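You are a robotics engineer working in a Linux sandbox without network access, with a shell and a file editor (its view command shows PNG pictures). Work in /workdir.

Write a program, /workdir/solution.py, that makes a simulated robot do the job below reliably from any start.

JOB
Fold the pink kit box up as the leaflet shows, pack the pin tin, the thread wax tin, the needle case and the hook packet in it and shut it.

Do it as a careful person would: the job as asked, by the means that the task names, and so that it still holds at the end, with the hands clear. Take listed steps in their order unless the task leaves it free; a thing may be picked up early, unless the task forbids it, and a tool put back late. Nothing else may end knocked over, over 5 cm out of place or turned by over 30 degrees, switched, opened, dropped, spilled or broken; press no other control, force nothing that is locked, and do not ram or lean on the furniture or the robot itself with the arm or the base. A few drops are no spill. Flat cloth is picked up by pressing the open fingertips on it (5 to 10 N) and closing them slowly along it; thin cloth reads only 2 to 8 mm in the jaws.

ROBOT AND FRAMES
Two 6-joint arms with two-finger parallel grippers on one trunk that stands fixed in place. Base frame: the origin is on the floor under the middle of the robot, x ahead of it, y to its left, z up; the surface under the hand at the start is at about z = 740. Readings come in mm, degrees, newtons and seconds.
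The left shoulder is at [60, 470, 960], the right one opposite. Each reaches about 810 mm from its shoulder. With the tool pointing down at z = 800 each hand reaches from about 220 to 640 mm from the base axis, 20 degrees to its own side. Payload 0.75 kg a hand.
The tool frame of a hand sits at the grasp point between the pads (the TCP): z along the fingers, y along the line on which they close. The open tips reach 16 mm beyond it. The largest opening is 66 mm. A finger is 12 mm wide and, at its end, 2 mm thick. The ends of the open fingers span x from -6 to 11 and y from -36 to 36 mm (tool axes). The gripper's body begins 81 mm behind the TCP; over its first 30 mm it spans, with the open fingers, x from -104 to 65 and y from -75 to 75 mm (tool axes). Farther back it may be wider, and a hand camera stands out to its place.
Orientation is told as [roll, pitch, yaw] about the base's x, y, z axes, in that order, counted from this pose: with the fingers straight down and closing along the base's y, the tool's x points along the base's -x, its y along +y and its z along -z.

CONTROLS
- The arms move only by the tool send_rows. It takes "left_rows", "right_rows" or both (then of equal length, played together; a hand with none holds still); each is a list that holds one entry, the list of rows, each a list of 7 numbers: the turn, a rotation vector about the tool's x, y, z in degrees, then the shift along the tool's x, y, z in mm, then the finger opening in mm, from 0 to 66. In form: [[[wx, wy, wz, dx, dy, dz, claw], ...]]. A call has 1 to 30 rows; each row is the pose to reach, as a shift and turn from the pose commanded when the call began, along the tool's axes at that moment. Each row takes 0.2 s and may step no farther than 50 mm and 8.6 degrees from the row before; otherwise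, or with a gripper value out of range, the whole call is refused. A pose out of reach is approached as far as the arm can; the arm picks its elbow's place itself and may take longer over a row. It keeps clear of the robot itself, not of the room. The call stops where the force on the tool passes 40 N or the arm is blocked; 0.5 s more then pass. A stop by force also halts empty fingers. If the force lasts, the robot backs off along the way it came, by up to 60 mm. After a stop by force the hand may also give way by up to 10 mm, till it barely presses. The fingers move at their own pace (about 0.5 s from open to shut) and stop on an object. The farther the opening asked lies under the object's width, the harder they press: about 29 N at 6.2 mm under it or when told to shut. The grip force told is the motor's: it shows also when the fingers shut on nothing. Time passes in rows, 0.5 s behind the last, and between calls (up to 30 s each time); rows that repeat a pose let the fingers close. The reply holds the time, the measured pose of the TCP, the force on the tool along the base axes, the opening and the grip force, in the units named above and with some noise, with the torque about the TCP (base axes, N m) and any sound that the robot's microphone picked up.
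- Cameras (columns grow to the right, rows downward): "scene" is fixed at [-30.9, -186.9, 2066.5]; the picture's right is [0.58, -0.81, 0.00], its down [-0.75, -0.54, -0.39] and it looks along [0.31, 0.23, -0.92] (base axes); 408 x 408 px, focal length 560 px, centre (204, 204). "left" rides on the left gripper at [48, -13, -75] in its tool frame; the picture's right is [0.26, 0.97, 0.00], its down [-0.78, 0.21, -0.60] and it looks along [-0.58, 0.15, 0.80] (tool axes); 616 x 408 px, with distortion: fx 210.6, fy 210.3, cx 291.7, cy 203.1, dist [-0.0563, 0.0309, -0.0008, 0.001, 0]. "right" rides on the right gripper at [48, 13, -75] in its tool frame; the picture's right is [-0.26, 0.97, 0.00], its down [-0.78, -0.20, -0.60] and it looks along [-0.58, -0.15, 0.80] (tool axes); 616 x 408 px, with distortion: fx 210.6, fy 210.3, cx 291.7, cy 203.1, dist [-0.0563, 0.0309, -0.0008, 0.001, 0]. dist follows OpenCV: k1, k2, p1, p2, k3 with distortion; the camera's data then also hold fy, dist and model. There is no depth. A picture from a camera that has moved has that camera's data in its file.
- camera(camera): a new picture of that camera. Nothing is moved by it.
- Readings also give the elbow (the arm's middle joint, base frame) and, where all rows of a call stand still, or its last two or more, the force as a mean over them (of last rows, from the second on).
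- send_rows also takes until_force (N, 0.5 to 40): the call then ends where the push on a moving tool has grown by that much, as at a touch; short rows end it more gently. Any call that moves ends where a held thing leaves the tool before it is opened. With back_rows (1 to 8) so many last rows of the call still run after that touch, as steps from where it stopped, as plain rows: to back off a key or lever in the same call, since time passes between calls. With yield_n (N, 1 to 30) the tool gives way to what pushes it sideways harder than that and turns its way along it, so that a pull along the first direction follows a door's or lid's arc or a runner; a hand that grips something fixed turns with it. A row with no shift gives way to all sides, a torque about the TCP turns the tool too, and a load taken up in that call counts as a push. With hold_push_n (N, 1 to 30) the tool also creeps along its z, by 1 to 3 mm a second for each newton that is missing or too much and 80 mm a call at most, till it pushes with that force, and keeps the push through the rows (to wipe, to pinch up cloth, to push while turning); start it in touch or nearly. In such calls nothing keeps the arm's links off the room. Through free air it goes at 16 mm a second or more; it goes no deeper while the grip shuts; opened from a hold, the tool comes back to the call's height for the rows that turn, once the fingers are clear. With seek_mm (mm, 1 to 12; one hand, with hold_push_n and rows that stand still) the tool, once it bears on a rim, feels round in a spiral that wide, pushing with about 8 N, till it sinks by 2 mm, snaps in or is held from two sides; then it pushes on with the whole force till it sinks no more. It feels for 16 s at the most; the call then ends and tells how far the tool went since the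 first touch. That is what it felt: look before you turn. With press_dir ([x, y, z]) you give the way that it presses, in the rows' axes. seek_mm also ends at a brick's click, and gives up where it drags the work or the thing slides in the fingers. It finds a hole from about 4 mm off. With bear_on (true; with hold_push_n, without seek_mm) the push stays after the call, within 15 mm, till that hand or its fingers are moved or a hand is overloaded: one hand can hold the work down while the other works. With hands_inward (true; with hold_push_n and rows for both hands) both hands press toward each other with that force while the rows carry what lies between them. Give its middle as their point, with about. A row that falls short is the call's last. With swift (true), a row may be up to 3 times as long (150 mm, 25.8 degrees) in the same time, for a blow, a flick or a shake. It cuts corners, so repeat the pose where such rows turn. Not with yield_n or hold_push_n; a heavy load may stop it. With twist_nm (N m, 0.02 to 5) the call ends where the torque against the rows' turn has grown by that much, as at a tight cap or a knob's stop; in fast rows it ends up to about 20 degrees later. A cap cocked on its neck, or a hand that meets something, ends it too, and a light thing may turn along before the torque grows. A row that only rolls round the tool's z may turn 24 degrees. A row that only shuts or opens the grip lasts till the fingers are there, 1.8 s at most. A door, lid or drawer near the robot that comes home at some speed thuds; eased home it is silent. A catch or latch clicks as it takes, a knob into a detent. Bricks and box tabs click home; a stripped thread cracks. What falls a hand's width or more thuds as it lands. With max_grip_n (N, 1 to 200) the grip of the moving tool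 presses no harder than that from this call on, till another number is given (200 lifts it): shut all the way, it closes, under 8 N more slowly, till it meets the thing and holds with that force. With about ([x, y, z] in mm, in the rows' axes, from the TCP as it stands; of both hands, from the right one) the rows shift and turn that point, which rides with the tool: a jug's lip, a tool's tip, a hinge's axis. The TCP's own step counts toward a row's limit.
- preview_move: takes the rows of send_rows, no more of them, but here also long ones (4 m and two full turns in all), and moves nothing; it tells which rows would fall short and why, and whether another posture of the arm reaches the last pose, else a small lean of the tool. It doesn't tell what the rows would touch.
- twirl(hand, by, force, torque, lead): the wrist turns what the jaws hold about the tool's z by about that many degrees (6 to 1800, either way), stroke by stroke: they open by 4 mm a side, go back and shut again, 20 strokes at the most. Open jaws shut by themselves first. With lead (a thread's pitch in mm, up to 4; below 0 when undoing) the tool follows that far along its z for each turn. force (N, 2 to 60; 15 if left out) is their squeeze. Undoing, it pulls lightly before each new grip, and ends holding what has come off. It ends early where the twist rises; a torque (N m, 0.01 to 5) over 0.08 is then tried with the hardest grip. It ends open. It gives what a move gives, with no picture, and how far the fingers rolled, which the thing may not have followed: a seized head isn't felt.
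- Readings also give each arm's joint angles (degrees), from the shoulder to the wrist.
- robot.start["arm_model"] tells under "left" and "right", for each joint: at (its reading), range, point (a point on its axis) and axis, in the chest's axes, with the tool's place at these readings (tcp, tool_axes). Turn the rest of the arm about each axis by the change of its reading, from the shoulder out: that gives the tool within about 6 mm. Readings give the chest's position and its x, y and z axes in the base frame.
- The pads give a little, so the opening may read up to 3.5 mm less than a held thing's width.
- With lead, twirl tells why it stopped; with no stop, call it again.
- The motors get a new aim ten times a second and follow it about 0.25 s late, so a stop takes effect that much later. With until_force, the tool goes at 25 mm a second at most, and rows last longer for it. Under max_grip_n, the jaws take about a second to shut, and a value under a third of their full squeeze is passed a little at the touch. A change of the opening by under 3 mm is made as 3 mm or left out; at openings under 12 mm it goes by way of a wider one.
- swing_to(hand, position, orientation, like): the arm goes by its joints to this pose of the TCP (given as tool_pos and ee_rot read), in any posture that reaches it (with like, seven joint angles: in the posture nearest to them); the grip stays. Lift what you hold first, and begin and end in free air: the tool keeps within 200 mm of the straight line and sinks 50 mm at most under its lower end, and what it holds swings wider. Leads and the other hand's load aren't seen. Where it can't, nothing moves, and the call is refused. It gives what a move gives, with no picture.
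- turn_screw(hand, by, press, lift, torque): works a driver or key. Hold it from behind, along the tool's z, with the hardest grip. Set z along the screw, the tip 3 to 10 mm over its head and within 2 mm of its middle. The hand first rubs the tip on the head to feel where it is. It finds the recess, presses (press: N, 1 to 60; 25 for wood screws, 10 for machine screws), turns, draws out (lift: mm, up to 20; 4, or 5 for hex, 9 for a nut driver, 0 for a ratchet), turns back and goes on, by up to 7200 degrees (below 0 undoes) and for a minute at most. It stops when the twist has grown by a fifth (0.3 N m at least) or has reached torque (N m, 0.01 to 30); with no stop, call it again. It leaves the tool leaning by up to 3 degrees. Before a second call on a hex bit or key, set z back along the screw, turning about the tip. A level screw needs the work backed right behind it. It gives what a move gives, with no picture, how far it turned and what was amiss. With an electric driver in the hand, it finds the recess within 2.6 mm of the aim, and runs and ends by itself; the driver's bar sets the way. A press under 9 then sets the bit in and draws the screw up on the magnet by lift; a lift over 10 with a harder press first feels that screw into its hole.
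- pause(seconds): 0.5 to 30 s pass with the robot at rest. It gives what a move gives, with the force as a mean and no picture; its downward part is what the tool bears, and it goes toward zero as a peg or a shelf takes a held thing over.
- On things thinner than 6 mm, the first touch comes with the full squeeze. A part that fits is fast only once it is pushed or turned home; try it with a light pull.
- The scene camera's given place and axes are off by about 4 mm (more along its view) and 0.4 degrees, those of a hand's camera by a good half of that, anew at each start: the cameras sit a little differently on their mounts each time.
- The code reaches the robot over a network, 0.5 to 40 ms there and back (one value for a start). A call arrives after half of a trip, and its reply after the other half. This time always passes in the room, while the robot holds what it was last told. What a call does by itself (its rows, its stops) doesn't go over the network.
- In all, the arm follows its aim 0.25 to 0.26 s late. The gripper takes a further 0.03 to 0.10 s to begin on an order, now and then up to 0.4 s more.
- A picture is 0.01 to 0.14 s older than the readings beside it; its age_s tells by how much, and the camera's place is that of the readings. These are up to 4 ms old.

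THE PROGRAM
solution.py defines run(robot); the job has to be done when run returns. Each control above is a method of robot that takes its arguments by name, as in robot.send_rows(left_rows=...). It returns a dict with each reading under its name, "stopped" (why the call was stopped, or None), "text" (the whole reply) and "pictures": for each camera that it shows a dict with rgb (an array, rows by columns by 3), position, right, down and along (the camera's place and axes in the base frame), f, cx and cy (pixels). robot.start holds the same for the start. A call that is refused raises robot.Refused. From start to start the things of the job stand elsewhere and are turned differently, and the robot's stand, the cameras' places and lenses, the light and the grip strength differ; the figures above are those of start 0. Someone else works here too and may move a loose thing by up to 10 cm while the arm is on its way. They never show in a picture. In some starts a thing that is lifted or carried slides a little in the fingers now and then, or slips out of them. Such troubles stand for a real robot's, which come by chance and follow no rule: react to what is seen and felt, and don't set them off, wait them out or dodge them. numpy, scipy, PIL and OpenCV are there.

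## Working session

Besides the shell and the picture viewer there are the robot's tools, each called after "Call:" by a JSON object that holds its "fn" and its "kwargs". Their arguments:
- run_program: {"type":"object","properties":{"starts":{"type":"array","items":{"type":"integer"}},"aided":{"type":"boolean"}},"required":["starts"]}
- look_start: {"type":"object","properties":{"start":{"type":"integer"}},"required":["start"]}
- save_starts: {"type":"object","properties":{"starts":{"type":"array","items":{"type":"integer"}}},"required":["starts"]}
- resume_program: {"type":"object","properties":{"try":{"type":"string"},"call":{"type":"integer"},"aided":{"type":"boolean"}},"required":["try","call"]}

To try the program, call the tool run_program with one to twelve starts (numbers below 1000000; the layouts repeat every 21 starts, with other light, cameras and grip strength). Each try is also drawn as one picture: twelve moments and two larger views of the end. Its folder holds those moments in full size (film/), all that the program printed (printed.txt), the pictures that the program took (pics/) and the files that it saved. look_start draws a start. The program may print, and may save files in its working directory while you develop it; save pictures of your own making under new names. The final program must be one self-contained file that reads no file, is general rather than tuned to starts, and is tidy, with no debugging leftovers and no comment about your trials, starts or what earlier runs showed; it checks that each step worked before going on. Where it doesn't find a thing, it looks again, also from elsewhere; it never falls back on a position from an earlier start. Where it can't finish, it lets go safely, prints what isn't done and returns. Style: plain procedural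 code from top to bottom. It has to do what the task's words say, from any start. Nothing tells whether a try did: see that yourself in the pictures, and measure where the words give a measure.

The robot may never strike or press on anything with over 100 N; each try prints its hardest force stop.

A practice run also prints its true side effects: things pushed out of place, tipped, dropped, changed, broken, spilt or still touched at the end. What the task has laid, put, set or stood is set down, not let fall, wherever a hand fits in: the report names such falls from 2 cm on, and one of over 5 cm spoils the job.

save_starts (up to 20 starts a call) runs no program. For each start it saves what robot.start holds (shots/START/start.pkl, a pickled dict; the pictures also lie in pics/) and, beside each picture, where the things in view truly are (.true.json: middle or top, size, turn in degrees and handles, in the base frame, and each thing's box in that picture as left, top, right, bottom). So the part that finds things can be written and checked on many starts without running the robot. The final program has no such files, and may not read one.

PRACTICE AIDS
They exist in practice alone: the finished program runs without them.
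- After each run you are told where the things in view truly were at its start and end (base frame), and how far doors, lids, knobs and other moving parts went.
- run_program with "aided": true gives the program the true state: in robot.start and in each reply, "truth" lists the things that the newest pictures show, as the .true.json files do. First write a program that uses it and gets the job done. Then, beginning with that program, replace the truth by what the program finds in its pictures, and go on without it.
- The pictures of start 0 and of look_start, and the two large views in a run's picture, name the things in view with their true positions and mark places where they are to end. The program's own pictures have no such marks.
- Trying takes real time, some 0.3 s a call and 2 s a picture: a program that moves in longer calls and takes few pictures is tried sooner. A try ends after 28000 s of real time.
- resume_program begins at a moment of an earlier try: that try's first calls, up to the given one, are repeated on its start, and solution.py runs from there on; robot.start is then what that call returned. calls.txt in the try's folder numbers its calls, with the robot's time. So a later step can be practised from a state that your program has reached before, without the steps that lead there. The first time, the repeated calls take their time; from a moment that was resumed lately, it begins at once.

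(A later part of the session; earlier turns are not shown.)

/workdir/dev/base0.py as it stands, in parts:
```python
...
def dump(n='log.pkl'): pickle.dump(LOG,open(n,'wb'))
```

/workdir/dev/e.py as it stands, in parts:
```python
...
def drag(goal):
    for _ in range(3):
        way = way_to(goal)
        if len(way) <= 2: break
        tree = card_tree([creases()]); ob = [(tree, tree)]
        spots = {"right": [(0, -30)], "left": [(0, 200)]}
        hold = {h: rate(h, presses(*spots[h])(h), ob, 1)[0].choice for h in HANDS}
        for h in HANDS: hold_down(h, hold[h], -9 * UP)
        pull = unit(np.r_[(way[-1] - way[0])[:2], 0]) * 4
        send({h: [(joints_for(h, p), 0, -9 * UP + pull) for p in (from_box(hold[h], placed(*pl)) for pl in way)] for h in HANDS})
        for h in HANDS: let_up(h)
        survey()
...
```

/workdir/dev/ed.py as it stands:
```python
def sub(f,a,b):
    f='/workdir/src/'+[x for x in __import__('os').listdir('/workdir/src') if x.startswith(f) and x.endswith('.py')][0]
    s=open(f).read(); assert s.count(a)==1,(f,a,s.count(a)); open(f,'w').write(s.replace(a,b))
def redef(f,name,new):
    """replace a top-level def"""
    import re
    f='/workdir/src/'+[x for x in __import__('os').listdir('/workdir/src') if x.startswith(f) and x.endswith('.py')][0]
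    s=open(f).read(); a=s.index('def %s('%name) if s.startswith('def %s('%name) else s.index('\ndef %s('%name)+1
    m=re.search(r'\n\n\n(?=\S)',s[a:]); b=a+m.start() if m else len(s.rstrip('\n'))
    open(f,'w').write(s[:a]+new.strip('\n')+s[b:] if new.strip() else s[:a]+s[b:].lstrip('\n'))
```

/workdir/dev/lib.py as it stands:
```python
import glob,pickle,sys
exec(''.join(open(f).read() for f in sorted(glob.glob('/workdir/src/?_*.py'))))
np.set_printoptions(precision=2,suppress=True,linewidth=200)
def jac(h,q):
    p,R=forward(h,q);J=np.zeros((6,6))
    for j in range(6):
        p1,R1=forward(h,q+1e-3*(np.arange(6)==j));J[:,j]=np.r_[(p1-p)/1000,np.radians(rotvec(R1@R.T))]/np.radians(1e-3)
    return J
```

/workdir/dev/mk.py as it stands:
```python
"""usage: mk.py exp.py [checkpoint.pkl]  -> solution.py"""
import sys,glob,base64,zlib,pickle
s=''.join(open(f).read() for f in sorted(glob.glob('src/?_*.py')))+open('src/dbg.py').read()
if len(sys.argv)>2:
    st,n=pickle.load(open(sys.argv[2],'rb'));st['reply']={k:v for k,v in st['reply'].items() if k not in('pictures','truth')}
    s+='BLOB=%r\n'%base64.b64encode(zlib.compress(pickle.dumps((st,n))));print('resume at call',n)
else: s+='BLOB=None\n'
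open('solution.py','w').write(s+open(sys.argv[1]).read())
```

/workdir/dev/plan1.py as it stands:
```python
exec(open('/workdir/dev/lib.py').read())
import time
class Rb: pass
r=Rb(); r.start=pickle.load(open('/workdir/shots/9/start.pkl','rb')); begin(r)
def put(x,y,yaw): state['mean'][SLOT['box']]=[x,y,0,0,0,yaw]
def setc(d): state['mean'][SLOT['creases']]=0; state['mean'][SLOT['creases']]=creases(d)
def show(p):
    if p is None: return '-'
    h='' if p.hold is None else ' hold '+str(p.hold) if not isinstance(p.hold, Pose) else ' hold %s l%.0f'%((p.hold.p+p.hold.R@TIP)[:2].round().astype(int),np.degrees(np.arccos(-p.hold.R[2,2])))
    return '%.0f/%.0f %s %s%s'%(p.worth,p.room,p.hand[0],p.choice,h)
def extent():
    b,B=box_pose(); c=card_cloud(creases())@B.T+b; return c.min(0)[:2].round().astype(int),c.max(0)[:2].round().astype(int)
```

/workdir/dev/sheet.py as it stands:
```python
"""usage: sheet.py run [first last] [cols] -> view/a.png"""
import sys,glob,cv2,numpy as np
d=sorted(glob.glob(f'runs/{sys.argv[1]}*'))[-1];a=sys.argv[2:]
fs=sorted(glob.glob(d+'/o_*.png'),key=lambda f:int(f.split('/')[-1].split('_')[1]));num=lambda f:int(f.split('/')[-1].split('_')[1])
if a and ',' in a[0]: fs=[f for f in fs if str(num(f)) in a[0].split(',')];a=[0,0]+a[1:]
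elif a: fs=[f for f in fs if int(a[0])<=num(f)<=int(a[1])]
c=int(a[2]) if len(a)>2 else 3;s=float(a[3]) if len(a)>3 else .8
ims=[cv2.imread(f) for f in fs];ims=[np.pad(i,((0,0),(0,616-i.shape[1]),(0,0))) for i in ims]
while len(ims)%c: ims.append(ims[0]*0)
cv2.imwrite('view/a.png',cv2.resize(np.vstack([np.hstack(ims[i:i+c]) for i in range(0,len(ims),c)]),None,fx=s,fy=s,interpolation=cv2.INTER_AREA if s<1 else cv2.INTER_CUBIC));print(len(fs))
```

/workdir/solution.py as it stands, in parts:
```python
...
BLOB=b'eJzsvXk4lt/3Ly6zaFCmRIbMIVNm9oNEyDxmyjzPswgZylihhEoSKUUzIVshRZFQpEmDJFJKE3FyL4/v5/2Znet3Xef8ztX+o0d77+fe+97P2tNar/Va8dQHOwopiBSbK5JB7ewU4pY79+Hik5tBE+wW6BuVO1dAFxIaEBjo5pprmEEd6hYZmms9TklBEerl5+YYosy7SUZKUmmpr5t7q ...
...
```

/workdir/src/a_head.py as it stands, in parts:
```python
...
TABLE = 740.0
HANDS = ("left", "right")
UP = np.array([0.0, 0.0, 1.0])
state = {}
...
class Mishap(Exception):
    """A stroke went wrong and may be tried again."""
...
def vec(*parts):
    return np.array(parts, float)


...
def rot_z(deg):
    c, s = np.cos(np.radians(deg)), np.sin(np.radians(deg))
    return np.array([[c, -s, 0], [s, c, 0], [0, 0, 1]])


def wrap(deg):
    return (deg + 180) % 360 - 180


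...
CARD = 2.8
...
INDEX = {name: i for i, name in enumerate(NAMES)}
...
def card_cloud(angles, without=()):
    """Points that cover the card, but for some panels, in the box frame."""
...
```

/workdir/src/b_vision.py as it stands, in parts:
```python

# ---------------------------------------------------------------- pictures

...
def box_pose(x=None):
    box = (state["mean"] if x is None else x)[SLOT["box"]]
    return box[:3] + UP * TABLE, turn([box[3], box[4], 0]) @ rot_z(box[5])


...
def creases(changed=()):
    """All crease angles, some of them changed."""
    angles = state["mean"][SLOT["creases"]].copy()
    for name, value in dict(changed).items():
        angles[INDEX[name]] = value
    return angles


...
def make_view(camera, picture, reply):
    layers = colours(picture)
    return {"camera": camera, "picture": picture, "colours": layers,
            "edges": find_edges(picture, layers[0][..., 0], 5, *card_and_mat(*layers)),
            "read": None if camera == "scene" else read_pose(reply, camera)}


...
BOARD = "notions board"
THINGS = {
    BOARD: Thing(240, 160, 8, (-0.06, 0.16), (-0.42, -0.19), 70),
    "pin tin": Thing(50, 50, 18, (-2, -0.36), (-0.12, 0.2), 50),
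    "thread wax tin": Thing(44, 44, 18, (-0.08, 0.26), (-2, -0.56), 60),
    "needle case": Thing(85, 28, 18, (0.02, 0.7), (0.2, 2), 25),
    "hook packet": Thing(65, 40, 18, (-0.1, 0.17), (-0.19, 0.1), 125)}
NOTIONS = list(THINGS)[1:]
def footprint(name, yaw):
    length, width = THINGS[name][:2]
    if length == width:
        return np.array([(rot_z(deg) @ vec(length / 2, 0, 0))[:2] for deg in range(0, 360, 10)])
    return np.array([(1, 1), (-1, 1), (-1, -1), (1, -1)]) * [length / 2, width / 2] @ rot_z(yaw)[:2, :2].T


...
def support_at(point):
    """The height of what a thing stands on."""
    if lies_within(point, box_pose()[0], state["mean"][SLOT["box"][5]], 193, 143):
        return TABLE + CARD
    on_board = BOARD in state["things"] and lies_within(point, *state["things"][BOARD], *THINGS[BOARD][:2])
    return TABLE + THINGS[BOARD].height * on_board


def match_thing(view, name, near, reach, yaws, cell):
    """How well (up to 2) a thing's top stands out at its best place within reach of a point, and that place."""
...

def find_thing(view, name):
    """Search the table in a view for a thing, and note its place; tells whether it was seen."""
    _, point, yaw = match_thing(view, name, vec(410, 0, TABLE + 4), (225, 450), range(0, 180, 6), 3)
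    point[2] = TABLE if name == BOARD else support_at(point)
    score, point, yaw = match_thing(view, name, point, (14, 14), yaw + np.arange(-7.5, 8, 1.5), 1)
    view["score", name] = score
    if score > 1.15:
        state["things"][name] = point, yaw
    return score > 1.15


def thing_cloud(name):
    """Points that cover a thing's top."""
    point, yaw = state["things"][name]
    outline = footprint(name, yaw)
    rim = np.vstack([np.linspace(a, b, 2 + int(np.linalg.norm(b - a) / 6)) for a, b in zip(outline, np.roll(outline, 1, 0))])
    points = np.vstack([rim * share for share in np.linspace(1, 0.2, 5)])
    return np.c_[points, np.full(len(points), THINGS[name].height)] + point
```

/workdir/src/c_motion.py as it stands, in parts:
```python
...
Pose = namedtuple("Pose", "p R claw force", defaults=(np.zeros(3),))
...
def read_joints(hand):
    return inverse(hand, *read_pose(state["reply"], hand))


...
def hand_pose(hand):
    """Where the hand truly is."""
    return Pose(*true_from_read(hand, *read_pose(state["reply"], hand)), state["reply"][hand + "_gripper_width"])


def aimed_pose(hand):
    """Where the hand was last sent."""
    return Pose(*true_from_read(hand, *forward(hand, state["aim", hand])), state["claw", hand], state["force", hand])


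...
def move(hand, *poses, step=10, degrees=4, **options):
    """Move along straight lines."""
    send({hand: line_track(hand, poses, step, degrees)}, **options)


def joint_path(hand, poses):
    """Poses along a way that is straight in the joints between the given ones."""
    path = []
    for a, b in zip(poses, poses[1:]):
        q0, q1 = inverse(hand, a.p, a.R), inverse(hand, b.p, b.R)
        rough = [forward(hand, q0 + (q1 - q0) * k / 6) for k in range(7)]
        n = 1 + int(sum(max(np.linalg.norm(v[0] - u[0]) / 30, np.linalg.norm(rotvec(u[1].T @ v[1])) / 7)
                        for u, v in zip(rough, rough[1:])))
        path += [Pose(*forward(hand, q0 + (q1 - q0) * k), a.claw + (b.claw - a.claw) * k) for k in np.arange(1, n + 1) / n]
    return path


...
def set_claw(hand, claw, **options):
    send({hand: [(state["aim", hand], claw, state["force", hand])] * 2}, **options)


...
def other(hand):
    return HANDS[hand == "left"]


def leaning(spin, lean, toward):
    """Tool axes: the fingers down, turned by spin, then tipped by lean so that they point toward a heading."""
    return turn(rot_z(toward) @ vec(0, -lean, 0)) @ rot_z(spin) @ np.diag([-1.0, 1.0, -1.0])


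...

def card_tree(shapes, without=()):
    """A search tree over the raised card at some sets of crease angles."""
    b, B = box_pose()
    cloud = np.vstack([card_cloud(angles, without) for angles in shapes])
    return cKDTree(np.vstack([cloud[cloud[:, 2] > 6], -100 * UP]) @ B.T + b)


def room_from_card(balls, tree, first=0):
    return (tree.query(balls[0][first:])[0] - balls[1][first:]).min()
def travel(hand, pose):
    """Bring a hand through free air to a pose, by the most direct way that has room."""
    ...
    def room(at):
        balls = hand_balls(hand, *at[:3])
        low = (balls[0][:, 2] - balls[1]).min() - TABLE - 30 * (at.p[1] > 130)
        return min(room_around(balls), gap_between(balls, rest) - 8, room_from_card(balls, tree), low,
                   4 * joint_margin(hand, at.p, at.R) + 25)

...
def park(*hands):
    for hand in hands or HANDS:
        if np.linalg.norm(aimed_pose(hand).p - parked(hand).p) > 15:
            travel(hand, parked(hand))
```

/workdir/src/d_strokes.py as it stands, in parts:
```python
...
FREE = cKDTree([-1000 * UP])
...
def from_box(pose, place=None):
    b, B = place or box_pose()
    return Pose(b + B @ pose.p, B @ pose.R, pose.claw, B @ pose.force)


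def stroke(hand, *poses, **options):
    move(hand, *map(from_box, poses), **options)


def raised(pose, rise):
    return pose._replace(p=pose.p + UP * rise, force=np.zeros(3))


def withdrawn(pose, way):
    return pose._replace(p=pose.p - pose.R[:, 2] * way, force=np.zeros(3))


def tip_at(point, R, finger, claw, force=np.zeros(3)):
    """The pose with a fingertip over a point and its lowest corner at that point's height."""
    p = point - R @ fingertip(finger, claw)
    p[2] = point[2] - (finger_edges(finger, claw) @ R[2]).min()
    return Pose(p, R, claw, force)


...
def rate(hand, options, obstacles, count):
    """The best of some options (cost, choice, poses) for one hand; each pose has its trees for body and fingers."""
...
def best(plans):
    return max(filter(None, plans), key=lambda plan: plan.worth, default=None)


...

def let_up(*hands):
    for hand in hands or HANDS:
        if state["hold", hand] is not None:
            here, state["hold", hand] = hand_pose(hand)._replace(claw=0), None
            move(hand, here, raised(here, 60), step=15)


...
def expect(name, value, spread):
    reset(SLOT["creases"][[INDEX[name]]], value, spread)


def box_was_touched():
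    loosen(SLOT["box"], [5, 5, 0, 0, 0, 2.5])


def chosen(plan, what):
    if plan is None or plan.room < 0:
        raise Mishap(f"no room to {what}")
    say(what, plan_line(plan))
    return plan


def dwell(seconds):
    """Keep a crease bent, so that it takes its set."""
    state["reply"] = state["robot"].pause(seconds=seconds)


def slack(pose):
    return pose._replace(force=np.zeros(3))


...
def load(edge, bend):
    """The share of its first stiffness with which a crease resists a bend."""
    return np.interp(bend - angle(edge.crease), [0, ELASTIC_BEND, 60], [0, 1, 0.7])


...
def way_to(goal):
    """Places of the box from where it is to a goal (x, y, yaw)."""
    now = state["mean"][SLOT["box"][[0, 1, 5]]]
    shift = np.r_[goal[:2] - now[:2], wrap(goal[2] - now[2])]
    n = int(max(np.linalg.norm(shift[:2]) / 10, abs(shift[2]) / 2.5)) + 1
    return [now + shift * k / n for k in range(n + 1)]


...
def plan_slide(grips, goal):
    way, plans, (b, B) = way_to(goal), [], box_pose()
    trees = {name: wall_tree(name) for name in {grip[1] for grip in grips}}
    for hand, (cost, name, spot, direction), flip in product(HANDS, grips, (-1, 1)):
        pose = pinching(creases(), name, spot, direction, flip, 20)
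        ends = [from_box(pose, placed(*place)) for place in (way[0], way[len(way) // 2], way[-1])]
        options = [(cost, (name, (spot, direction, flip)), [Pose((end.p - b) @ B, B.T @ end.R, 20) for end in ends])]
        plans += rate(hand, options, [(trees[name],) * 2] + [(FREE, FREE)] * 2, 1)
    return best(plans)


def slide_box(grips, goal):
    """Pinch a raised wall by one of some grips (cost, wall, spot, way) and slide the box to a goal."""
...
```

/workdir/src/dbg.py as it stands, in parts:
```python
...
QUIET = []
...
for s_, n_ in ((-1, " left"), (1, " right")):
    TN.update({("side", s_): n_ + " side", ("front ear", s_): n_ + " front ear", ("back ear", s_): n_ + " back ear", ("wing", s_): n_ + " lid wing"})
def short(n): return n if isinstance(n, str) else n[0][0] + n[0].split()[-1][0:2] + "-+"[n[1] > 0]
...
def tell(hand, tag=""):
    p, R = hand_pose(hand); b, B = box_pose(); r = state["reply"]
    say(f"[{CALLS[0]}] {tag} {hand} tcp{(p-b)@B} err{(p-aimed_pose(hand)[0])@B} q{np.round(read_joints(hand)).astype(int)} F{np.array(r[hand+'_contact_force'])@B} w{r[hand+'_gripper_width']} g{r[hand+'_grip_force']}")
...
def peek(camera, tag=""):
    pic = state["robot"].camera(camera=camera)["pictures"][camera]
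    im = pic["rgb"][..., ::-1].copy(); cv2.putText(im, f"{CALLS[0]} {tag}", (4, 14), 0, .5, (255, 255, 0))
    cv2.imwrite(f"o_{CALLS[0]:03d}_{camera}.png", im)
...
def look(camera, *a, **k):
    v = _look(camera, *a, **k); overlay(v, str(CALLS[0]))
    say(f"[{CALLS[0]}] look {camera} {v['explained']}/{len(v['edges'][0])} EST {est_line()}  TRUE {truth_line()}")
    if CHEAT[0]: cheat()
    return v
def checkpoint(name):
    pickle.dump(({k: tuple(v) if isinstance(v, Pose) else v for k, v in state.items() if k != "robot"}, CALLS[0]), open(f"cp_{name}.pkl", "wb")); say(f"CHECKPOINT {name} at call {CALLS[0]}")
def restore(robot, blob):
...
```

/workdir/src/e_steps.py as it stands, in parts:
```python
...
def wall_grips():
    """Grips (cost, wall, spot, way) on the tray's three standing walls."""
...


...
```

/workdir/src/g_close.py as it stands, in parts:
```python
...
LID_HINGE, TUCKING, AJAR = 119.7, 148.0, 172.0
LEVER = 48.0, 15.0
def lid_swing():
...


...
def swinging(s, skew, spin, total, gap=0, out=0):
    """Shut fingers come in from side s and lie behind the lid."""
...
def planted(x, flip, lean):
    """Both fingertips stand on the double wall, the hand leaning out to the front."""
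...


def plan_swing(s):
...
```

View /workdir/start0/pics/000_scene.png

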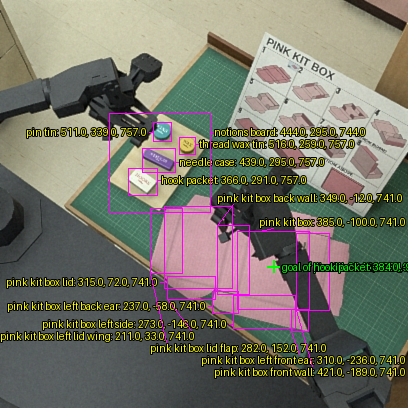

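```bash
cd /workdir; cat > src/f_pack.py <<'EOF'


# ---------------------------------------------------------------- packing
# Each notion's spot in the box leaves room for the fingers, the wings and the flap.

SPOTS = {"pin tin": (-31, -24, 90), "thread wax tin": (33, -27, 90), "needle case": (-37, 27, 0), "hook packet": (47, 25, 0)}
GENTLE_GRIP, GRIP_HEIGHT, OVER_WALLS = 12.0, 5.0, 66.0


def gripping(foot, spin, lean, claw):
    """The hand around a thing that stands at a point, closing across a heading and leaning along it."""
    R = leaning(spin, lean, spin)
    return tip_at(foot + UP * GRIP_HEIGHT - R[:, 2] * [1, 1, 0] * -6, R, 0, claw)


def picking(name, turned, lean):
    foot, yaw = state["things"][name]
    return gripping(foot, yaw + turned, lean, min(66, THINGS[name].width + 24))


def setting(name, turned, lean):
    x, y, yaw = SPOTS[name]
    return gripping(vec(x, y, CARD), yaw + turned, lean, THINGS[name].width)


def plan_packing(name):
    turns = range(0, 360, 180 if THINGS[name].length > THINGS[name].width else 30)
    options = [(abs(lean) / 3, (turned, flip, lean), [to_box(picking(name, turned, lean)), setting(name, flip, lean)])
               for turned, flip, lean in product(turns, (0, 180), (0, -15, 15, -30, 30))]
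    around = card_tree([creases()], [name, BOARD])
    return best(plan for hand in HANDS for plan in rate(hand, options, [(around, around), (around, FREE)], 1))


def holds_thing(hand, name):
    return abs(state["reply"][hand + "_gripper_width"] + 1 - THINGS[name].width) < 6


def pick_up(name):
    """Go over a notion until it is seen to be right under the hand, and lift it."""
    for _ in range(4):
        plan, foot = chosen(plan_packing(name), f"pick up the {name}"), state["things"][name][0]
        hand, (turned, _, lean), spin = plan.hand, plan.choice, state["things"][name][1] + plan.choice[0]
        park(other(hand))
        travel(hand, raised(picking(name, turned, lean), 60))
        if not find_things(look(hand), name):
            raise Mishap(f"the {name} is not where it was expected")
        if np.linalg.norm(state["things"][name][0] - foot) < 20:
            break
    turned += 180 * round((spin - turned - state["things"][name][1]) / 180)
    pose = picking(name, turned, lean)
    glide(hand, raised(pose, 40), raised(pose, 24))
    tell(hand, "above")
    move(hand, pose, step=8)
    tell(hand, "down"); peek(hand)
    set_claw(hand, 0, max_grip_n=GENTLE_GRIP)
    tell(hand, "shut")
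    if holds_thing(hand, name):
        del state["things"][name]
        move(hand, raised(aimed_pose(hand), OVER_WALLS))
    if not holds_thing(hand, name):
        raise Mishap(f"the {name} is not in the fingers")
    return plan


def seen_in_hand(view, hand, name, lean):
    """By how much a held thing sits off the fingertips, along them."""
    p, R = hand_pose(hand)[:2]
    spin = np.degrees(np.arctan2(-R[0, 1], R[1, 1]))
    usual = p - gripping(np.zeros(3), spin, lean, 0).p
    score, foot, yaw = match_thing(view, name, usual, (30, 30), spin + np.arange(-6, 7, 3), 1)
    say("in hand", score, (foot - usual) @ rot_z(spin), wrap(yaw - spin))
    return (foot - usual) @ rot_z(spin)[:, 0] * (score > 1)


def pack(name):
    plan = pick_up(name)
    hand, (_, flip, lean) = plan.hand, plan.choice
    pose = setting(name, flip, lean)._replace(claw=0)
    travel(hand, from_box(raised(pose, OVER_WALLS + 8)))
    view = look(hand)
    if not holds_thing(hand, name):
        raise Mishap(f"the {name} has slipped out")
    pose = pose._replace(p=pose.p - rot_z(SPOTS[name][2] + flip)[:, 0] * seen_in_hand(view, hand, name, lean))
    glide(hand, from_box(raised(pose, 50)), from_box(raised(pose, 26)))
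    tell(hand, "above")
    stroke(hand, raised(pose, 4), pose._replace(force=-4 * UP), step=6)
    tell(hand, "down")
    stroke(hand, slack(pose))
    set_claw(hand, THINGS[name].width + 8, max_grip_n=200)
    tell(hand, "open")
    move(hand, raised(aimed_pose(hand), 80))
    box_was_touched()
    find_things(look(hand), name)
EOF
cat > /tmp/ed1.py <<'EOF'
exec(open('/workdir/dev/ed.py').read())
sub('d_','''def stroke(hand''','''def to_box(pose):
    b, B = box_pose()
    return Pose((pose.p - b) @ B, B.T @ pose.R, pose.claw, pose.force @ B)


def stroke(hand''')
sub('d_','[Pose((end.p - b) @ B, B.T @ end.R, 20) for end in ends]','[to_box(end) for end in ends]')
sub('d_','way, plans, (b, B) = way_to(goal), [], box_pose()','way, plans = way_to(goal), []')
sub('c_','''def joint_path(''','''def glide(hand, *poses):
    """Move along straight lines through free air, and learn by how much the arm ends off its aim."""
    move(hand, *poses)
    state["bias", hand] += 0.8 * (read_joints(hand) - state["aim", hand])


def joint_path(''')
redef('c_','card_tree','''
def card_tree(shapes, without=()):
    """A search tree over the raised card at some sets of crease angles, and over the things around it."""
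    b, B = box_pose()
    cloud = np.vstack([card_cloud(angles, [name for name in without if name in INDEX]) for angles in shapes])
    things = [thing_cloud(name) for name in state["things"] if name not in without]
    return cKDTree(np.vstack([cloud[cloud[:, 2] > 6] @ B.T + b, -100 * UP, *things]))
''')
sub('c_',' - TABLE - 30 * (at.p[1] > 130)',' - TABLE')
redef('b_','find_thing','''
def find_things(view, *names):
    """Search the table in a view for some things, and note their places; tells whether all were seen."""
    seen = 0
    for name in names:
        _, point, yaw = match_thing(view, name, vec(410, 0, TABLE + 4), (225, 450), range(0, 180, 6), 3)
        point[2] = TABLE if name == BOARD else support_at(point)
        score, point, yaw = match_thing(view, name, point, (14, 14), yaw + np.arange(-7.5, 8, 1.5), 1)
        say("thing", name, round(score, 2), point, yaw, "TRUE", TRUTH.get(name, {}).get("centre"), TRUTH.get(name, {}).get("yaw"))
        if score > (0.85 if name == BOARD else 1.3):
            state["things"][name], seen = (point, yaw), seen + 1
    return seen == len(names)
''')
sub('f_',"foot + UP * GRIP_HEIGHT - R[:, 2] * [1, 1, 0] * -6","foot + UP * GRIP_HEIGHT + 6 * R[:, 2] * [1, 1, 0]")
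EOF
python3 /tmp/ed1.py
cat > /tmp/t.py <<'EOF'
exec(open('/workdir/dev/plan1.py').read())
def say(*a): print(*a)
TRUTH={}
v=make_view("scene", r.start["pictures"]["scene"], r.start)
t=time.time(); find_things(v,*THINGS); print(time.time()-t)
D={("side",1):90,("side",-1):90,("front ear",1):90,("front ear",-1):90,("back ear",1):85,("back ear",-1):85,"front":90,"rim":90,"inner":90,"back":38,"flap":70,("wing",1):100,("wing",-1):100}
setc(D)
for pl in [(370,35,-120),(370,-50,-60),(350,30,-110),(360,20,-100)]:
    put(*pl); print(pl, extent())
    for n in NOTIONS: print('  ',n,show(plan_packing(n)))
    print('  swing', show(best(plan_swing(s) for s in (-1,1))))
EOF
python3 /tmp/t.py
```

```text
thing notions board 1.25 [454. 342. 740.] 3.0 TRUE None None
thing pin tin 0.81 [518. 383. 748.] 0 TRUE None None
thing thread wax tin 1.88 [523. 305. 748.] 0 TRUE None None
thing needle case 1.76 [447. 340. 748.] 96.0 TRUE None None
thing hook packet 1.91 [376. 338. 748.] 90.0 TRUE None None
0.5901138782501221
(370, 35, -120) (array([ 260, -151]), array([601, 154]))Traceback (most recent call last):
  File "/tmp/t.py", line 10, in <module>
    for n in NOTIONS: print('  ',n,show(plan_packing(n)))
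                                        ~~~~~~~~~~~~^^^
  File "<string>", line 1515, in plan_packing
  File "<string>", line 1504, in picking
KeyError: 'pin tin'
```

```bash
cd /workdir; sed -i 's/^t=time.time(); find_things(v,\*THINGS); print(time.time()-t)/find_things(v,*THINGS); find_things(make_view("left", r.start["pictures"]["left"], r.start),*THINGS)/' /tmp/t.py; python3 /tmp/t.py
```

```text
thing notions board 1.25 [454. 342. 740.] 3.0 TRUE None None
thing pin tin 0.81 [518. 383. 748.] 0 TRUE None None
thing thread wax tin 1.88 [523. 305. 748.] 0 TRUE None None
thing needle case 1.76 [447. 340. 748.] 96.0 TRUE None None
thing hook packet 1.91 [376. 338. 748.] 90.0 TRUE None None
thing notions board 1.29 [470. 342. 740.] 3.0 TRUE None None
thing pin tin 1.78 [534. 385. 748.] 0 TRUE None None
thing thread wax tin 1.8 [538. 306. 748.] 0 TRUE None None
thing needle case 1.78 [461. 343. 748.] 97.5 TRUE None None
thing hook packet 1.9 [391. 337. 748.] 88.5 TRUE None None
(370, 35, -120) (array([ 260, -151]), array([601, 154]))
   pin tin 25/25 l (0, 0, 0)
   thread wax tin 25/25 l (0, 0, 0)
   needle case 25/25 l (0, 180, 0)
   hook packet 18/23 l (0, 180, -15)
  swing 18/25 r (1, 30, 180) hold (-30, -1)
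(370, -50, -60) (array([ 260, -169]), array([601, 136]))
   pin tin 12/12 l (0, 0, 0)
   thread wax tin -
   needle case 20/25 l (180, 0, 15)
   hook packet 14/24 l (180, 0, 30)
  swing 18/25 l (-1, -30, 0) hold (30, -1)
(350, 30, -110) (array([ 250, -129]), array([582, 145]))
   pin tin 25/25 l (0, 0, 0)
   thread wax tin 25/25 l (0, 0, 0)
   needle case 25/25 l (0, 180, 0)
   hook packet 20/25 l (0, 180, -15)
  swing -2/1 r (1, 0, 90) hold (-30, -1)
(360, 20, -100) (array([ 273, -107]), array([587, 127]))
   pin tin 25/25 l (0, 0, 0)
   thread wax tin 25/25 l (0, 0, 0)
   needle case 25/25 l (0, 180, 0)
   hook packet 19/24 l (0, 180, -15)
  swing -2/2 r (1, 0, 180) hold (-30, -1)
```

```bash
cd /workdir; cat > /tmp/ed1.py <<'EOF'
exec(open('/workdir/dev/ed.py').read())
sub('d_','''def let_up(''','''def land_on_wall(hand, pose, force):
    """Set the fingertips on the narrow top of the double wall, and press on it."""
    travel(hand, from_box(raised(pose, 45)))
    look(hand)
    glide(hand, from_box(raised(pose, 12)))
    look(hand)
    stroke(hand, raised(pose, 4), pose._replace(force=-6 * UP), step=4)
    tell(hand, "landed")
    if hand_pose(hand).p[2] < from_box(pose).p[2] - 9:
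        raise Mishap("the fingertips missed the wall's top")
    move(hand, hand_pose(hand)._replace(claw=pose.claw, force=box_pose()[1] @ force))


def let_up(''')
open('/workdir/src/g_close.py','a').write('''

def shut_lid():
    """One hand swings the lid over. The other holds the box down, and its sloping fingers steer the flap in."""
    plan = chosen(best(plan_swing(s) for s in (-1, 1)), "swing the lid")
    hand, holder, start = plan.hand, other(plan.hand), lid_swing()

    def sweep(first, last, **changes):
        stroke(hand, *(swinging(*plan.choice, total)._replace(**changes)
                       for total in np.linspace(first, last, 2 + int((last - first) / 5))), step=8)
        tell(hand, f"to {last}")

    park(hand)
    land_on_wall(holder, planted(*plan.hold, LEVER[0]), -12 * UP)
    travel(hand, from_box(swinging(*plan.choice, start, 8, 50)))
    stroke(hand, swinging(*plan.choice, start, 8))
    sweep(start, TUCKING); peek(holder)
    stroke(holder, planted(*plan.hold, LEVER[1])._replace(force=-12 * UP), degrees=3); peek(holder)
    sweep(TUCKING, AJAR, force=-4 * UP); peek(holder)
    away = planted(*plan.hold, 35)
    stroke(holder, away._replace(force=-3 * UP), withdrawn(away, 50))
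    sweep(AJAR, 180, force=-5 * UP)
    dwell(5); peek(holder)
    stroke(hand, swinging(*plan.choice, 180, 25), step=4)
    expect("back", 90, 3)
    expect("lid", 90, 10)
    expect("flap", 88, 3)
    box_was_touched()
    look(holder)
''')
EOF
python3 /tmp/ed1.py
cat dev/common.py | awk '/^def closing/{exit} {print}' > /tmp/c.py; cp /tmp/c.py dev/common.py; cat dev/common.py > dev/e.py; cat >> dev/e.py <<'EOF'
def run(robot):
    restore(robot, BLOB); QUIET.extend([("front ear", -1), ("front ear", 1), ("side", 1), ("side", -1), "front", "rim", "inner"])
    try:
        find_things(look("scene"), *THINGS)
        slide_box(wall_grips(), vec(370, 35, -120)); park(); find_things(look("scene"), *THINGS); checkpoint("prepack")
        for name in NOTIONS:
            pack(name)
        checkpoint("packed")
        shut_lid(); park(); look("scene")
    except Mishap as e:
        say("MISHAP", e); peek("scene"); peek("left"); peek("right")
EOF
python3 dev/mk.py dev/e.py runs/053_start9/cp_lowered.pkl
```

```text
resume at call 338
```

Call:
{"fn": "resume_program", "kwargs": {"try": "053_start9", "call": 338, "aided": true}}

```text
start 9: the program ran to its end; ended at 784 s after 51 calls; force stops 0; side effects: none; picture: runs/054_start9/film.png
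truly, at the start (base frame, mm): pink kit box middle [448.0, -71.0, 741.0], turned 0.0 degrees; pin tin middle [528.0, 374.0, 757.0], turned -88.0 degrees; pink kit box inside top [448.0, -69.0, 743.0], turned 0.0 degrees; thread wax tin middle [532.0, 294.0, 757.0], turned -88.0 degrees; needle case middle [455.0, 331.0, 757.0], turned -84.0 degrees; hook packet middle [382.0, 328.0, 757.0], turned -93.0 degrees; notions board middle [460.0, 331.0, 744.0], turned -88.0 degrees; pink kit box left side middle [328.0, -71.0, 741.0], turned to 0.0 degrees (shut 90.0, open 0.0); pink kit box left back ear middle [328.0, 25.0, 741.0], turned to 0.0 degrees (shut 90.0, open 0.0); pink kit box lid flap middle [449.0, 201.0, 741.0], turned to 0.0 degrees (shut 90.0, open 0.0); pink kit box left lid wing middle [339.0, 119.0, 741.0], turned to 0.0 degrees (shut 90.0, open 0.0); pink kit box left front ear middle [328.0, -168.0, 741.0], turned to -0.0 degrees (shut 90.0, open 0.0); pink kit box back wall middle [449.0, 25.0, 741.0], turned to -0.0 degrees (shut 90.0, open 0.0); pink kit box lid middle [449.0, 115.0, 741.0], turned to 0.0 degrees (shut 90.0, open 0.0); pink kit box front wall middle [448.0, -167.0, 741.0], turned to -0.0 degrees (shut 90.0, open 0.0); pink kit box wall top middle [448.0, -194.0, 741.0], turned to -0.0 degrees (shut 90.0, open 0.0)
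truly, at the end (base frame, mm): pink kit box middle [377.0, 37.0, 741.0], turned -119.0 degrees; pin tin middle [371.0, 77.0, 752.0], turned -117.0 degrees; pink kit box inside top [378.0, 37.0, 743.0], turned -119.0 degrees; thread wax tin middle [341.0, 20.0, 752.0], turned -117.0 degrees; needle case middle [456.0, 331.0, 757.0], turned -85.0 degrees; hook packet middle [382.0, 328.0, 757.0], turned -93.0 degrees; notions board middle [460.0, 331.0, 744.0], turned -88.0 degrees; pink kit box left side middle [423.0, 121.0, 766.0], turned to 91.6 degrees (shut 90.0, open 0.0); pink kit box left back ear middle [471.0, 64.0, 765.0], turned to 87.9 degrees (shut 90.0, open 0.0); pink kit box wall top middle [317.0, 70.0, 790.0], turned to 77.0 degrees (shut 90.0, open 0.0); pink kit box inner wall middle [320.0, 69.0, 767.0], turned to 102.0 degrees (shut 90.0, open 0.0); pink kit box front wall middle [314.0, 72.0, 766.0], turned to 89.6 degrees (shut 90.0, open 0.0); pink kit box left lid wing middle [554.0, 41.0, 828.0], turned to 102.0 degrees (shut 90.0, open 0.0); pink kit box back wall middle [456.0, -6.0, 757.0], turned to 38.5 degrees (shut 90.0, open 0.0); pink kit box right lid wing middle [468.0, -114.0, 828.0], turned to 101.7 degrees (shut 90.0, open 0.0); pink kit box lid middle [519.0, -41.0, 812.0], turned to -0.6 degrees (shut 90.0, open 0.0)
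truly, parts that move: pink kit box left side turns from 90 (shut) to 0 (open) degrees: 0 at the start, 0 to 91.6 on the way, 91.6 at the end; pink kit box left back ear turns from 90 (shut) to 0 (open) degrees: 0 at the start, 0 to 87.9 on the way, 87.9 at the end; pink kit box lid flap turns from 90 (shut) to 0 (open) degrees: 0 at the start, 0 to 121 on the way, 69.7 at the end; pink kit box left lid wing turns from 90 (shut) to 0 (open) degrees: 0 at the start, 0 to 172 on the way, 102 at the end; pink kit box left front ear turns from 90 (shut) to 0 (open) degrees: -0 at the start, -0 to -0 on the way, -0 at the end; pink kit box back wall turns from 90 (shut) to 0 (open) degrees: -0 at the start, -0 to 43 on the way, 38.5 at the end; pink kit box lid turns from 90 (shut) to 0 (open) degrees: 0 at the start, -0.6 to 0.1 on the way, -0.6 at the end; pink kit box front wall turns from 90 (shut) to 0 (open) degrees: -0 at the start, -0 to 89.6 on the way, 89.6 at the end
```

```bash
cd /workdir; cut -c1-230 runs/054_start9/dbg.txt | sed 's/EST.*TRUE/TRUE/; s/ bea-=.*//' ; python3 dev/sheet.py 054 352 400 4 0.6
```

```text
[339] look scene 283/284 TRUE (368,-46,1,-63)
thing notions board 1.18 [456. 326. 740.] 1.5 TRUE [460.0, 331.0, 744.0] -88.0
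thing pin tin 1.71 [523. 367. 748.] 0 TRUE [528.0, 374.0, 757.0] -88.0
thing thread wax tin 1.89 [525. 288. 748.] 0 TRUE [532.0, 294.0, 757.0] -88.0
thing needle case 1.76 [449. 325. 748.] 96.0 TRUE [455.0, 331.0, 757.0] -84.0
thing hook packet 1.88 [379. 324. 748.] 87.0 TRUE [382.0, 328.0, 757.0] -93.0
take hold of the box PLAN 25/25 l (('side', -1), ((-112, -25), array([1., 0.]), -1))
[341] look left 233/239 TRUE (368,-46,1,-63) back=39
[347] look left 257/267 TRUE (377,37,1,-119) back=38 lid=-1
[349] look scene 266/292 TRUE (377,37,1,-119) flap=70
thing notions board 1.17 [455. 326. 740.] 1.5 TRUE [460.0, 331.0, 744.0] -88.0
thing pin tin 1.7 [522. 368. 748.] 0 TRUE [528.0, 374.0, 757.0] -88.0
thing thread wax tin 1.88 [525. 288. 748.] 0 TRUE [532.0, 294.0, 757.0] -88.0
thing needle case 1.76 [449. 325. 748.] 96.0 TRUE [455.0, 331.0, 757.0] -84.0
thing hook packet 1.88 [378. 325. 748.] 88.5 TRUE [382.0, 328.0, 757.0] -93.0
CHECKPOINT prepack at call 349
pick up the pin tin PLAN 25/25 l (0, 0, 0)
[351] look left 0/0 TRUE (377,37,1,-119) back=38 lid=-1
thing pin tin 1.85 [523. 370. 748.] 0 TRUE [528.0, 374.0, 757.0] -88.0
[352] above l tip[-365.8 -32.7 35.6] err[1.1 -0.3 -1.2] q[12 38 87 -2 55 14] F4 w65.8 g0.0 (377,37,1,-119) back=38 lid=-1
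[353] down l tip[-367. -31.7 13.2] err[0. 0.7 0.3] q[12 40 87 -2 52 14] F6 w65.8 g0.0 (377,37,1,-119) back=38 lid=-1
[355] shut l tip[-367.8 -32.6 10.5] err[-0.7 -0.2 -2.4] q[12 41 87 -2 52 14] F8 w49.0 g9.4 (377,37,1,-119) back=38 lid=-1
[358] look left 373/381 TRUE (377,37,1,-119) back=38 lid=-1
in hand 1.6343606 [3.1 0.6 0.] 29.176954757321028
[359] above l tip[-32.3 -26.6 33.] err[-1.8 0.5 -0.3] q[53 42 79 -3 58 25] F4 w49.0 g9.2 (377,37,1,-119) back=38 lid=-1
[360] down l tip[-33.5 -28.7 4.2] err[-2.4 -1.6 -3.4] q[53 45 80 -2 55 25] F9 w49.0 g10.6 (377,37,1,-119) back=38 lid=-1
[362] open l tip[-32.7 -25.3 7.] err[-1.7 1.7 -0.7] q[53 45 80 -3 55 25] F5 w58.0 g0.0 (377,37,1,-119) back=38 lid=-1
[364] look left 401/406 TRUE (377,37,1,-119) back=38 lid=-1
thing pin tin 1.8 [364. 76. 742.8] 0 TRUE [371.0, 77.0, 752.0] -117.0
pick up the thread wax tin PLAN 25/25 l (0, 0, 0)
[366] look left 0/0 TRUE (377,37,1,-119) back=38 lid=-1 flap=70
thing thread wax tin 1.94 [527. 290. 748.] 0 TRUE [532.0, 294.0, 757.0] -88.0
[367] above l tip[-299.3 11.6 38.] err[0.3 1.5 1.2] q[21 42 78 -2 59 23] F5 w64.1 g0.0 (377,37,1,-119) back=38 lid=-1 flap=70
[368] down l tip[-299.7 9.6 13.] err[-0.2 -0.4 0.1] q[21 45 78 -2 56 23] F4 w64.1 g0.1 (377,37,1,-119) back=38 lid=-1
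[370] shut l tip[-300.3 9.1 11.5] err[-0.8 -0.9 -1.5] q[21 45 78 -2 56 23] F12 w43.1 g9.7 (377,37,1,-119) back=38 lid=-1
[373] look left 485/510 TRUE (377,37,1,-119) back=38 lid=-1
in hand 1.6710669 [0. 0. 0.] 29.3986242999396
[374] above l tip[31.4 -27.6 31.9] err[-1.9 -0.6 -1.7] q[59 47 69 -2 63 32] F4 w43.1 g8.9 (377,37,1,-119) back=38 lid=-1
[375] down l tip[30.5 -28.9 4.9] err[-2.5 -1.7 -2.9] q[59 50 70 -2 60 31] F10 w43.1 g10.1 (377,37,1,-119) back=38 lid=-1
[377] open l tip[32. -23.2 9.2] err[-1. 3.6 1.5] q[59 50 69 -3 60 32] F8 w52.1 g0.1 (377,37,1,-119) back=38 lid=-1
[379] look left 487/515 TRUE (377,37,1,-119) back=38 lid=-1
thing thread wax tin 1.84 [334. 17. 742.8] 0 TRUE [341.0, 20.0, 752.0] -117.0
pick up the needle case PLAN 25/25 l (0, 180, 0)
[381] look left 0/0 TRUE (377,37,1,-119) back=38 lid=-1
thing needle case 1.79 [450. 328. 748.] 94.5 TRUE [455.0, 331.0, 757.0] -84.0
[382] above l tip[-292.4 -76. 40.2] err[0.7 1. 3.3] q[20 28 104 -2 47 116] F4 w52.1 g0.0 (377,37,1,-119) back=38 lid=-1
[383] down l tip[-293.5 -76.4 14.1] err[-0.4 0.6 1.2] q[20 31 105 -2 43 116] F5 w52.1 g0.1 (377,37,1,-119) back=38 lid=-1
[385] shut l tip[-294.6 -76.7 12.7] err[-1.4 0.3 -0.3] q[20 32 105 -2 43 116] F6 w27.4 g9.6 (377,37,1,-119) back=38 lid=-1
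[386] stopped in row 5 (left hand): the held thing left the tool; the commanded pose is now the measured one
MISHAP stopped in row 5 (left hand): the held thing left the tool; the commanded pose is now the measured one
12
```

View /workdir/view/a.png

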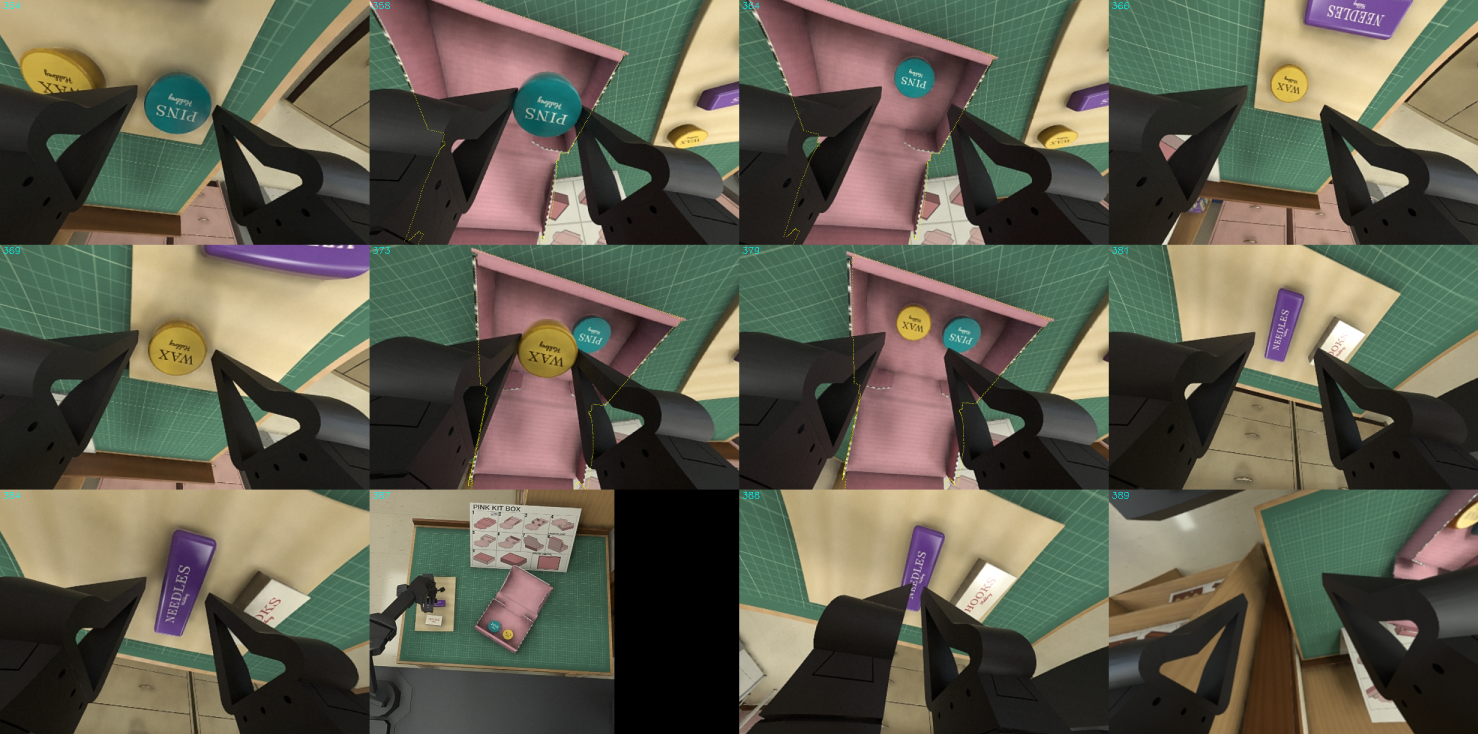

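```bash
cd /workdir; cat > /tmp/t.py <<'EOF'
exec(open('/workdir/dev/plan1.py').read())
import json
def say(*a): pass
TRUTH={}
boards={}
for n in range(20):
    T={t['name']:t for t in json.load(open(glob.glob(f'shots/{n}/**/*scene*.true.json',recursive=True)[0]))} if True else None
    b=T.get('notions board'); k=T['pink kit box']
    boards[n]=(b['centre'][:2],b['yaw']+90,k['centre'][:2],k['yaw']) if b else None
    print(n,boards[n])
pickle.dump(boards,open('dev/boards.pkl','wb'))
EOF
python3 /tmp/t.py 2>&1 | tail -25; ls shots/3 shots/3/pics
```

```text
Traceback (most recent call last):
  File "/tmp/t.py", line 7, in <module>
    T={t['name']:t for t in json.load(open(glob.glob(f'shots/{n}/**/*scene*.true.json',recursive=True)[0]))} if True else None
       ~^^^^^^^^
TypeError: string indices must be integers, not 'str'
shots/3:
pics
start.pkl

shots/3/pics:
000_left.json
000_left.png
000_left.true.json
000_right.json
000_right.png
000_right.true.json
000_scene.json
000_scene.png
000_scene.true.json
```

```bash
cd /workdir; python3 -c "
import json;d=json.load(open('shots/3/pics/000_scene.true.json'));print(type(d), list(d)[:5]); print(str(d)[:400])"; sed -i "s/for t in json.load(open(glob.glob(f'shots\/{n}\/\*\*\/\*scene\*.true.json',recursive=True)\[0\]))}/for t in [v for v in json.load(open(f'shots\/{n}\/pics\/000_scene.true.json')).values() if isinstance(v,list)][0]}/" /tmp/t.py; python3 /tmp/t.py
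```

```text
<class 'dict'> ['time_s', 'things']
{'time_s': 0.0, 'things': [{'name': 'pink kit box', 'centre': [457.0, -120.0, 741.0], 'size': [193.0, 143.0, 3.0], 'yaw': -1.0, 'tilt': 0, 'foot_top_z': [740.0, 743.0], 'box': [262, 221, 326, 273]}, {'name': 'pin tin', 'centre': [508.0, 326.0, 757.0], 'size': [50.0, 49.0, 18.0], 'yaw': -84.0, 'tilt': 0, 'foot_top_z': [748.0, 766.0], 'box': [107, 170, 129, 191]}, {'name': 'pink kit box inside', 'to
0 ([444.0, 295.0], 3.0, [385.0, -100.0], 22.0)
1 None
2 ([462.0, 283.0], 19.0, [396.0, -115.0], -163.0)
3 ([442.0, 279.0], 6.0, [457.0, -120.0], -1.0)
4 ([476.0, 275.0], 3.0, [392.0, -108.0], -177.0)
5 None
6 None
7 ([454.0, 292.0], -5.0, [377.0, -102.0], 12.0)
8 ([442.0, 289.0], 1.0, [436.0, -94.0], -12.0)
9 ([460.0, 331.0], 2.0, [448.0, -71.0], 0.0)
10 None
11 None
12 None
13 ([467.0, 329.0], 5.0, [432.0, -75.0], 12.0)
14 None
15 None
16 ([458.0, 287.0], 14.0, [392.0, -114.0], 10.0)
17 None
18 None
19 None
```

```bash
cd /workdir; cat > /tmp/t.py <<'EOF'
exec(open('/workdir/dev/plan1.py').read())
import json
def say(*a): pass
TRUTH={}
boards={}
for n in range(20):
    T={t['name']:t for c in ('scene','left','right') for t in json.load(open(f'shots/{n}/pics/000_{c}.true.json'))['things']}
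    b=T.get('notions board'); k=T['pink kit box']
    boards[n]=(b['centre'][:2],wrap(b['yaw']+90),k['centre'][:2],k['yaw']) if b else None
    if b:
        c=footprint(BOARD,boards[n][1])+b['centre'][:2]; c=c[np.argsort(c[:,1])[:2]]; print(n,boards[n],c.round().tolist())
    else: print(n, list(T)[:6])
pickle.dump(boards,open('dev/boards.pkl','wb'))
EOF
python3 /tmp/t.py 2>&1 | tail -25
```

```text
0 ([444.0, 295.0], 3.0, [385.0, -100.0], 22.0) [[328.0, 209.0], [568.0, 221.0]]
1 ['pink kit box', 'pin tin', 'pink kit box inside', 'thread wax tin', 'needle case', 'hook packet']
2 ([462.0, 283.0], 19.0, [396.0, -115.0], -163.0) [[375.0, 168.0], [602.0, 246.0]]
3 ([442.0, 279.0], 6.0, [457.0, -120.0], -1.0) [[331.0, 187.0], [570.0, 212.0]]
4 ([476.0, 275.0], 3.0, [392.0, -108.0], -177.0) [[360.0, 189.0], [600.0, 201.0]]
5 ['pink kit box', 'pin tin', 'pink kit box inside', 'thread wax tin', 'needle case', 'hook packet']
6 ['pink kit box', 'pin tin', 'pink kit box inside', 'thread wax tin', 'needle case', 'hook packet']
7 ([454.0, 292.0], -5.0, [377.0, -102.0], 12.0) [[567.0, 202.0], [327.0, 223.0]]
8 ([442.0, 289.0], 1.0, [436.0, -94.0], -12.0) [[323.0, 207.0], [563.0, 211.0]]
9 ([460.0, 331.0], 2.0, [448.0, -71.0], 0.0) [[343.0, 247.0], [583.0, 255.0]]
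10 ['pink kit box', 'pin tin', 'pink kit box inside', 'thread wax tin', 'needle case', 'hook packet']
11 ['pink kit box', 'pin tin', 'pink kit box inside', 'thread wax tin', 'needle case', 'hook packet']
12 ['pink kit box', 'pin tin', 'pink kit box inside', 'thread wax tin', 'needle case', 'hook packet']
13 ([467.0, 329.0], 5.0, [432.0, -75.0], 12.0) [[354.0, 239.0], [594.0, 260.0]]
14 ['pink kit box', 'pin tin', 'pink kit box inside', 'thread wax tin', 'needle case', 'hook packet']
15 ['pink kit box', 'pin tin', 'pink kit box inside', 'thread wax tin', 'needle case', 'hook packet']
16 ([458.0, 287.0], 14.0, [392.0, -114.0], 10.0) [[361.0, 180.0], [594.0, 238.0]]
17 ['pink kit box', 'pin tin', 'pink kit box inside', 'thread wax tin', 'needle case', 'hook packet']
18 ['pink kit box', 'pin tin', 'pink kit box inside', 'thread wax tin', 'needle case', 'hook packet']
19 ['pink kit box', 'pin tin', 'pink kit box inside', 'thread wax tin', 'needle case', 'hook packet']
```

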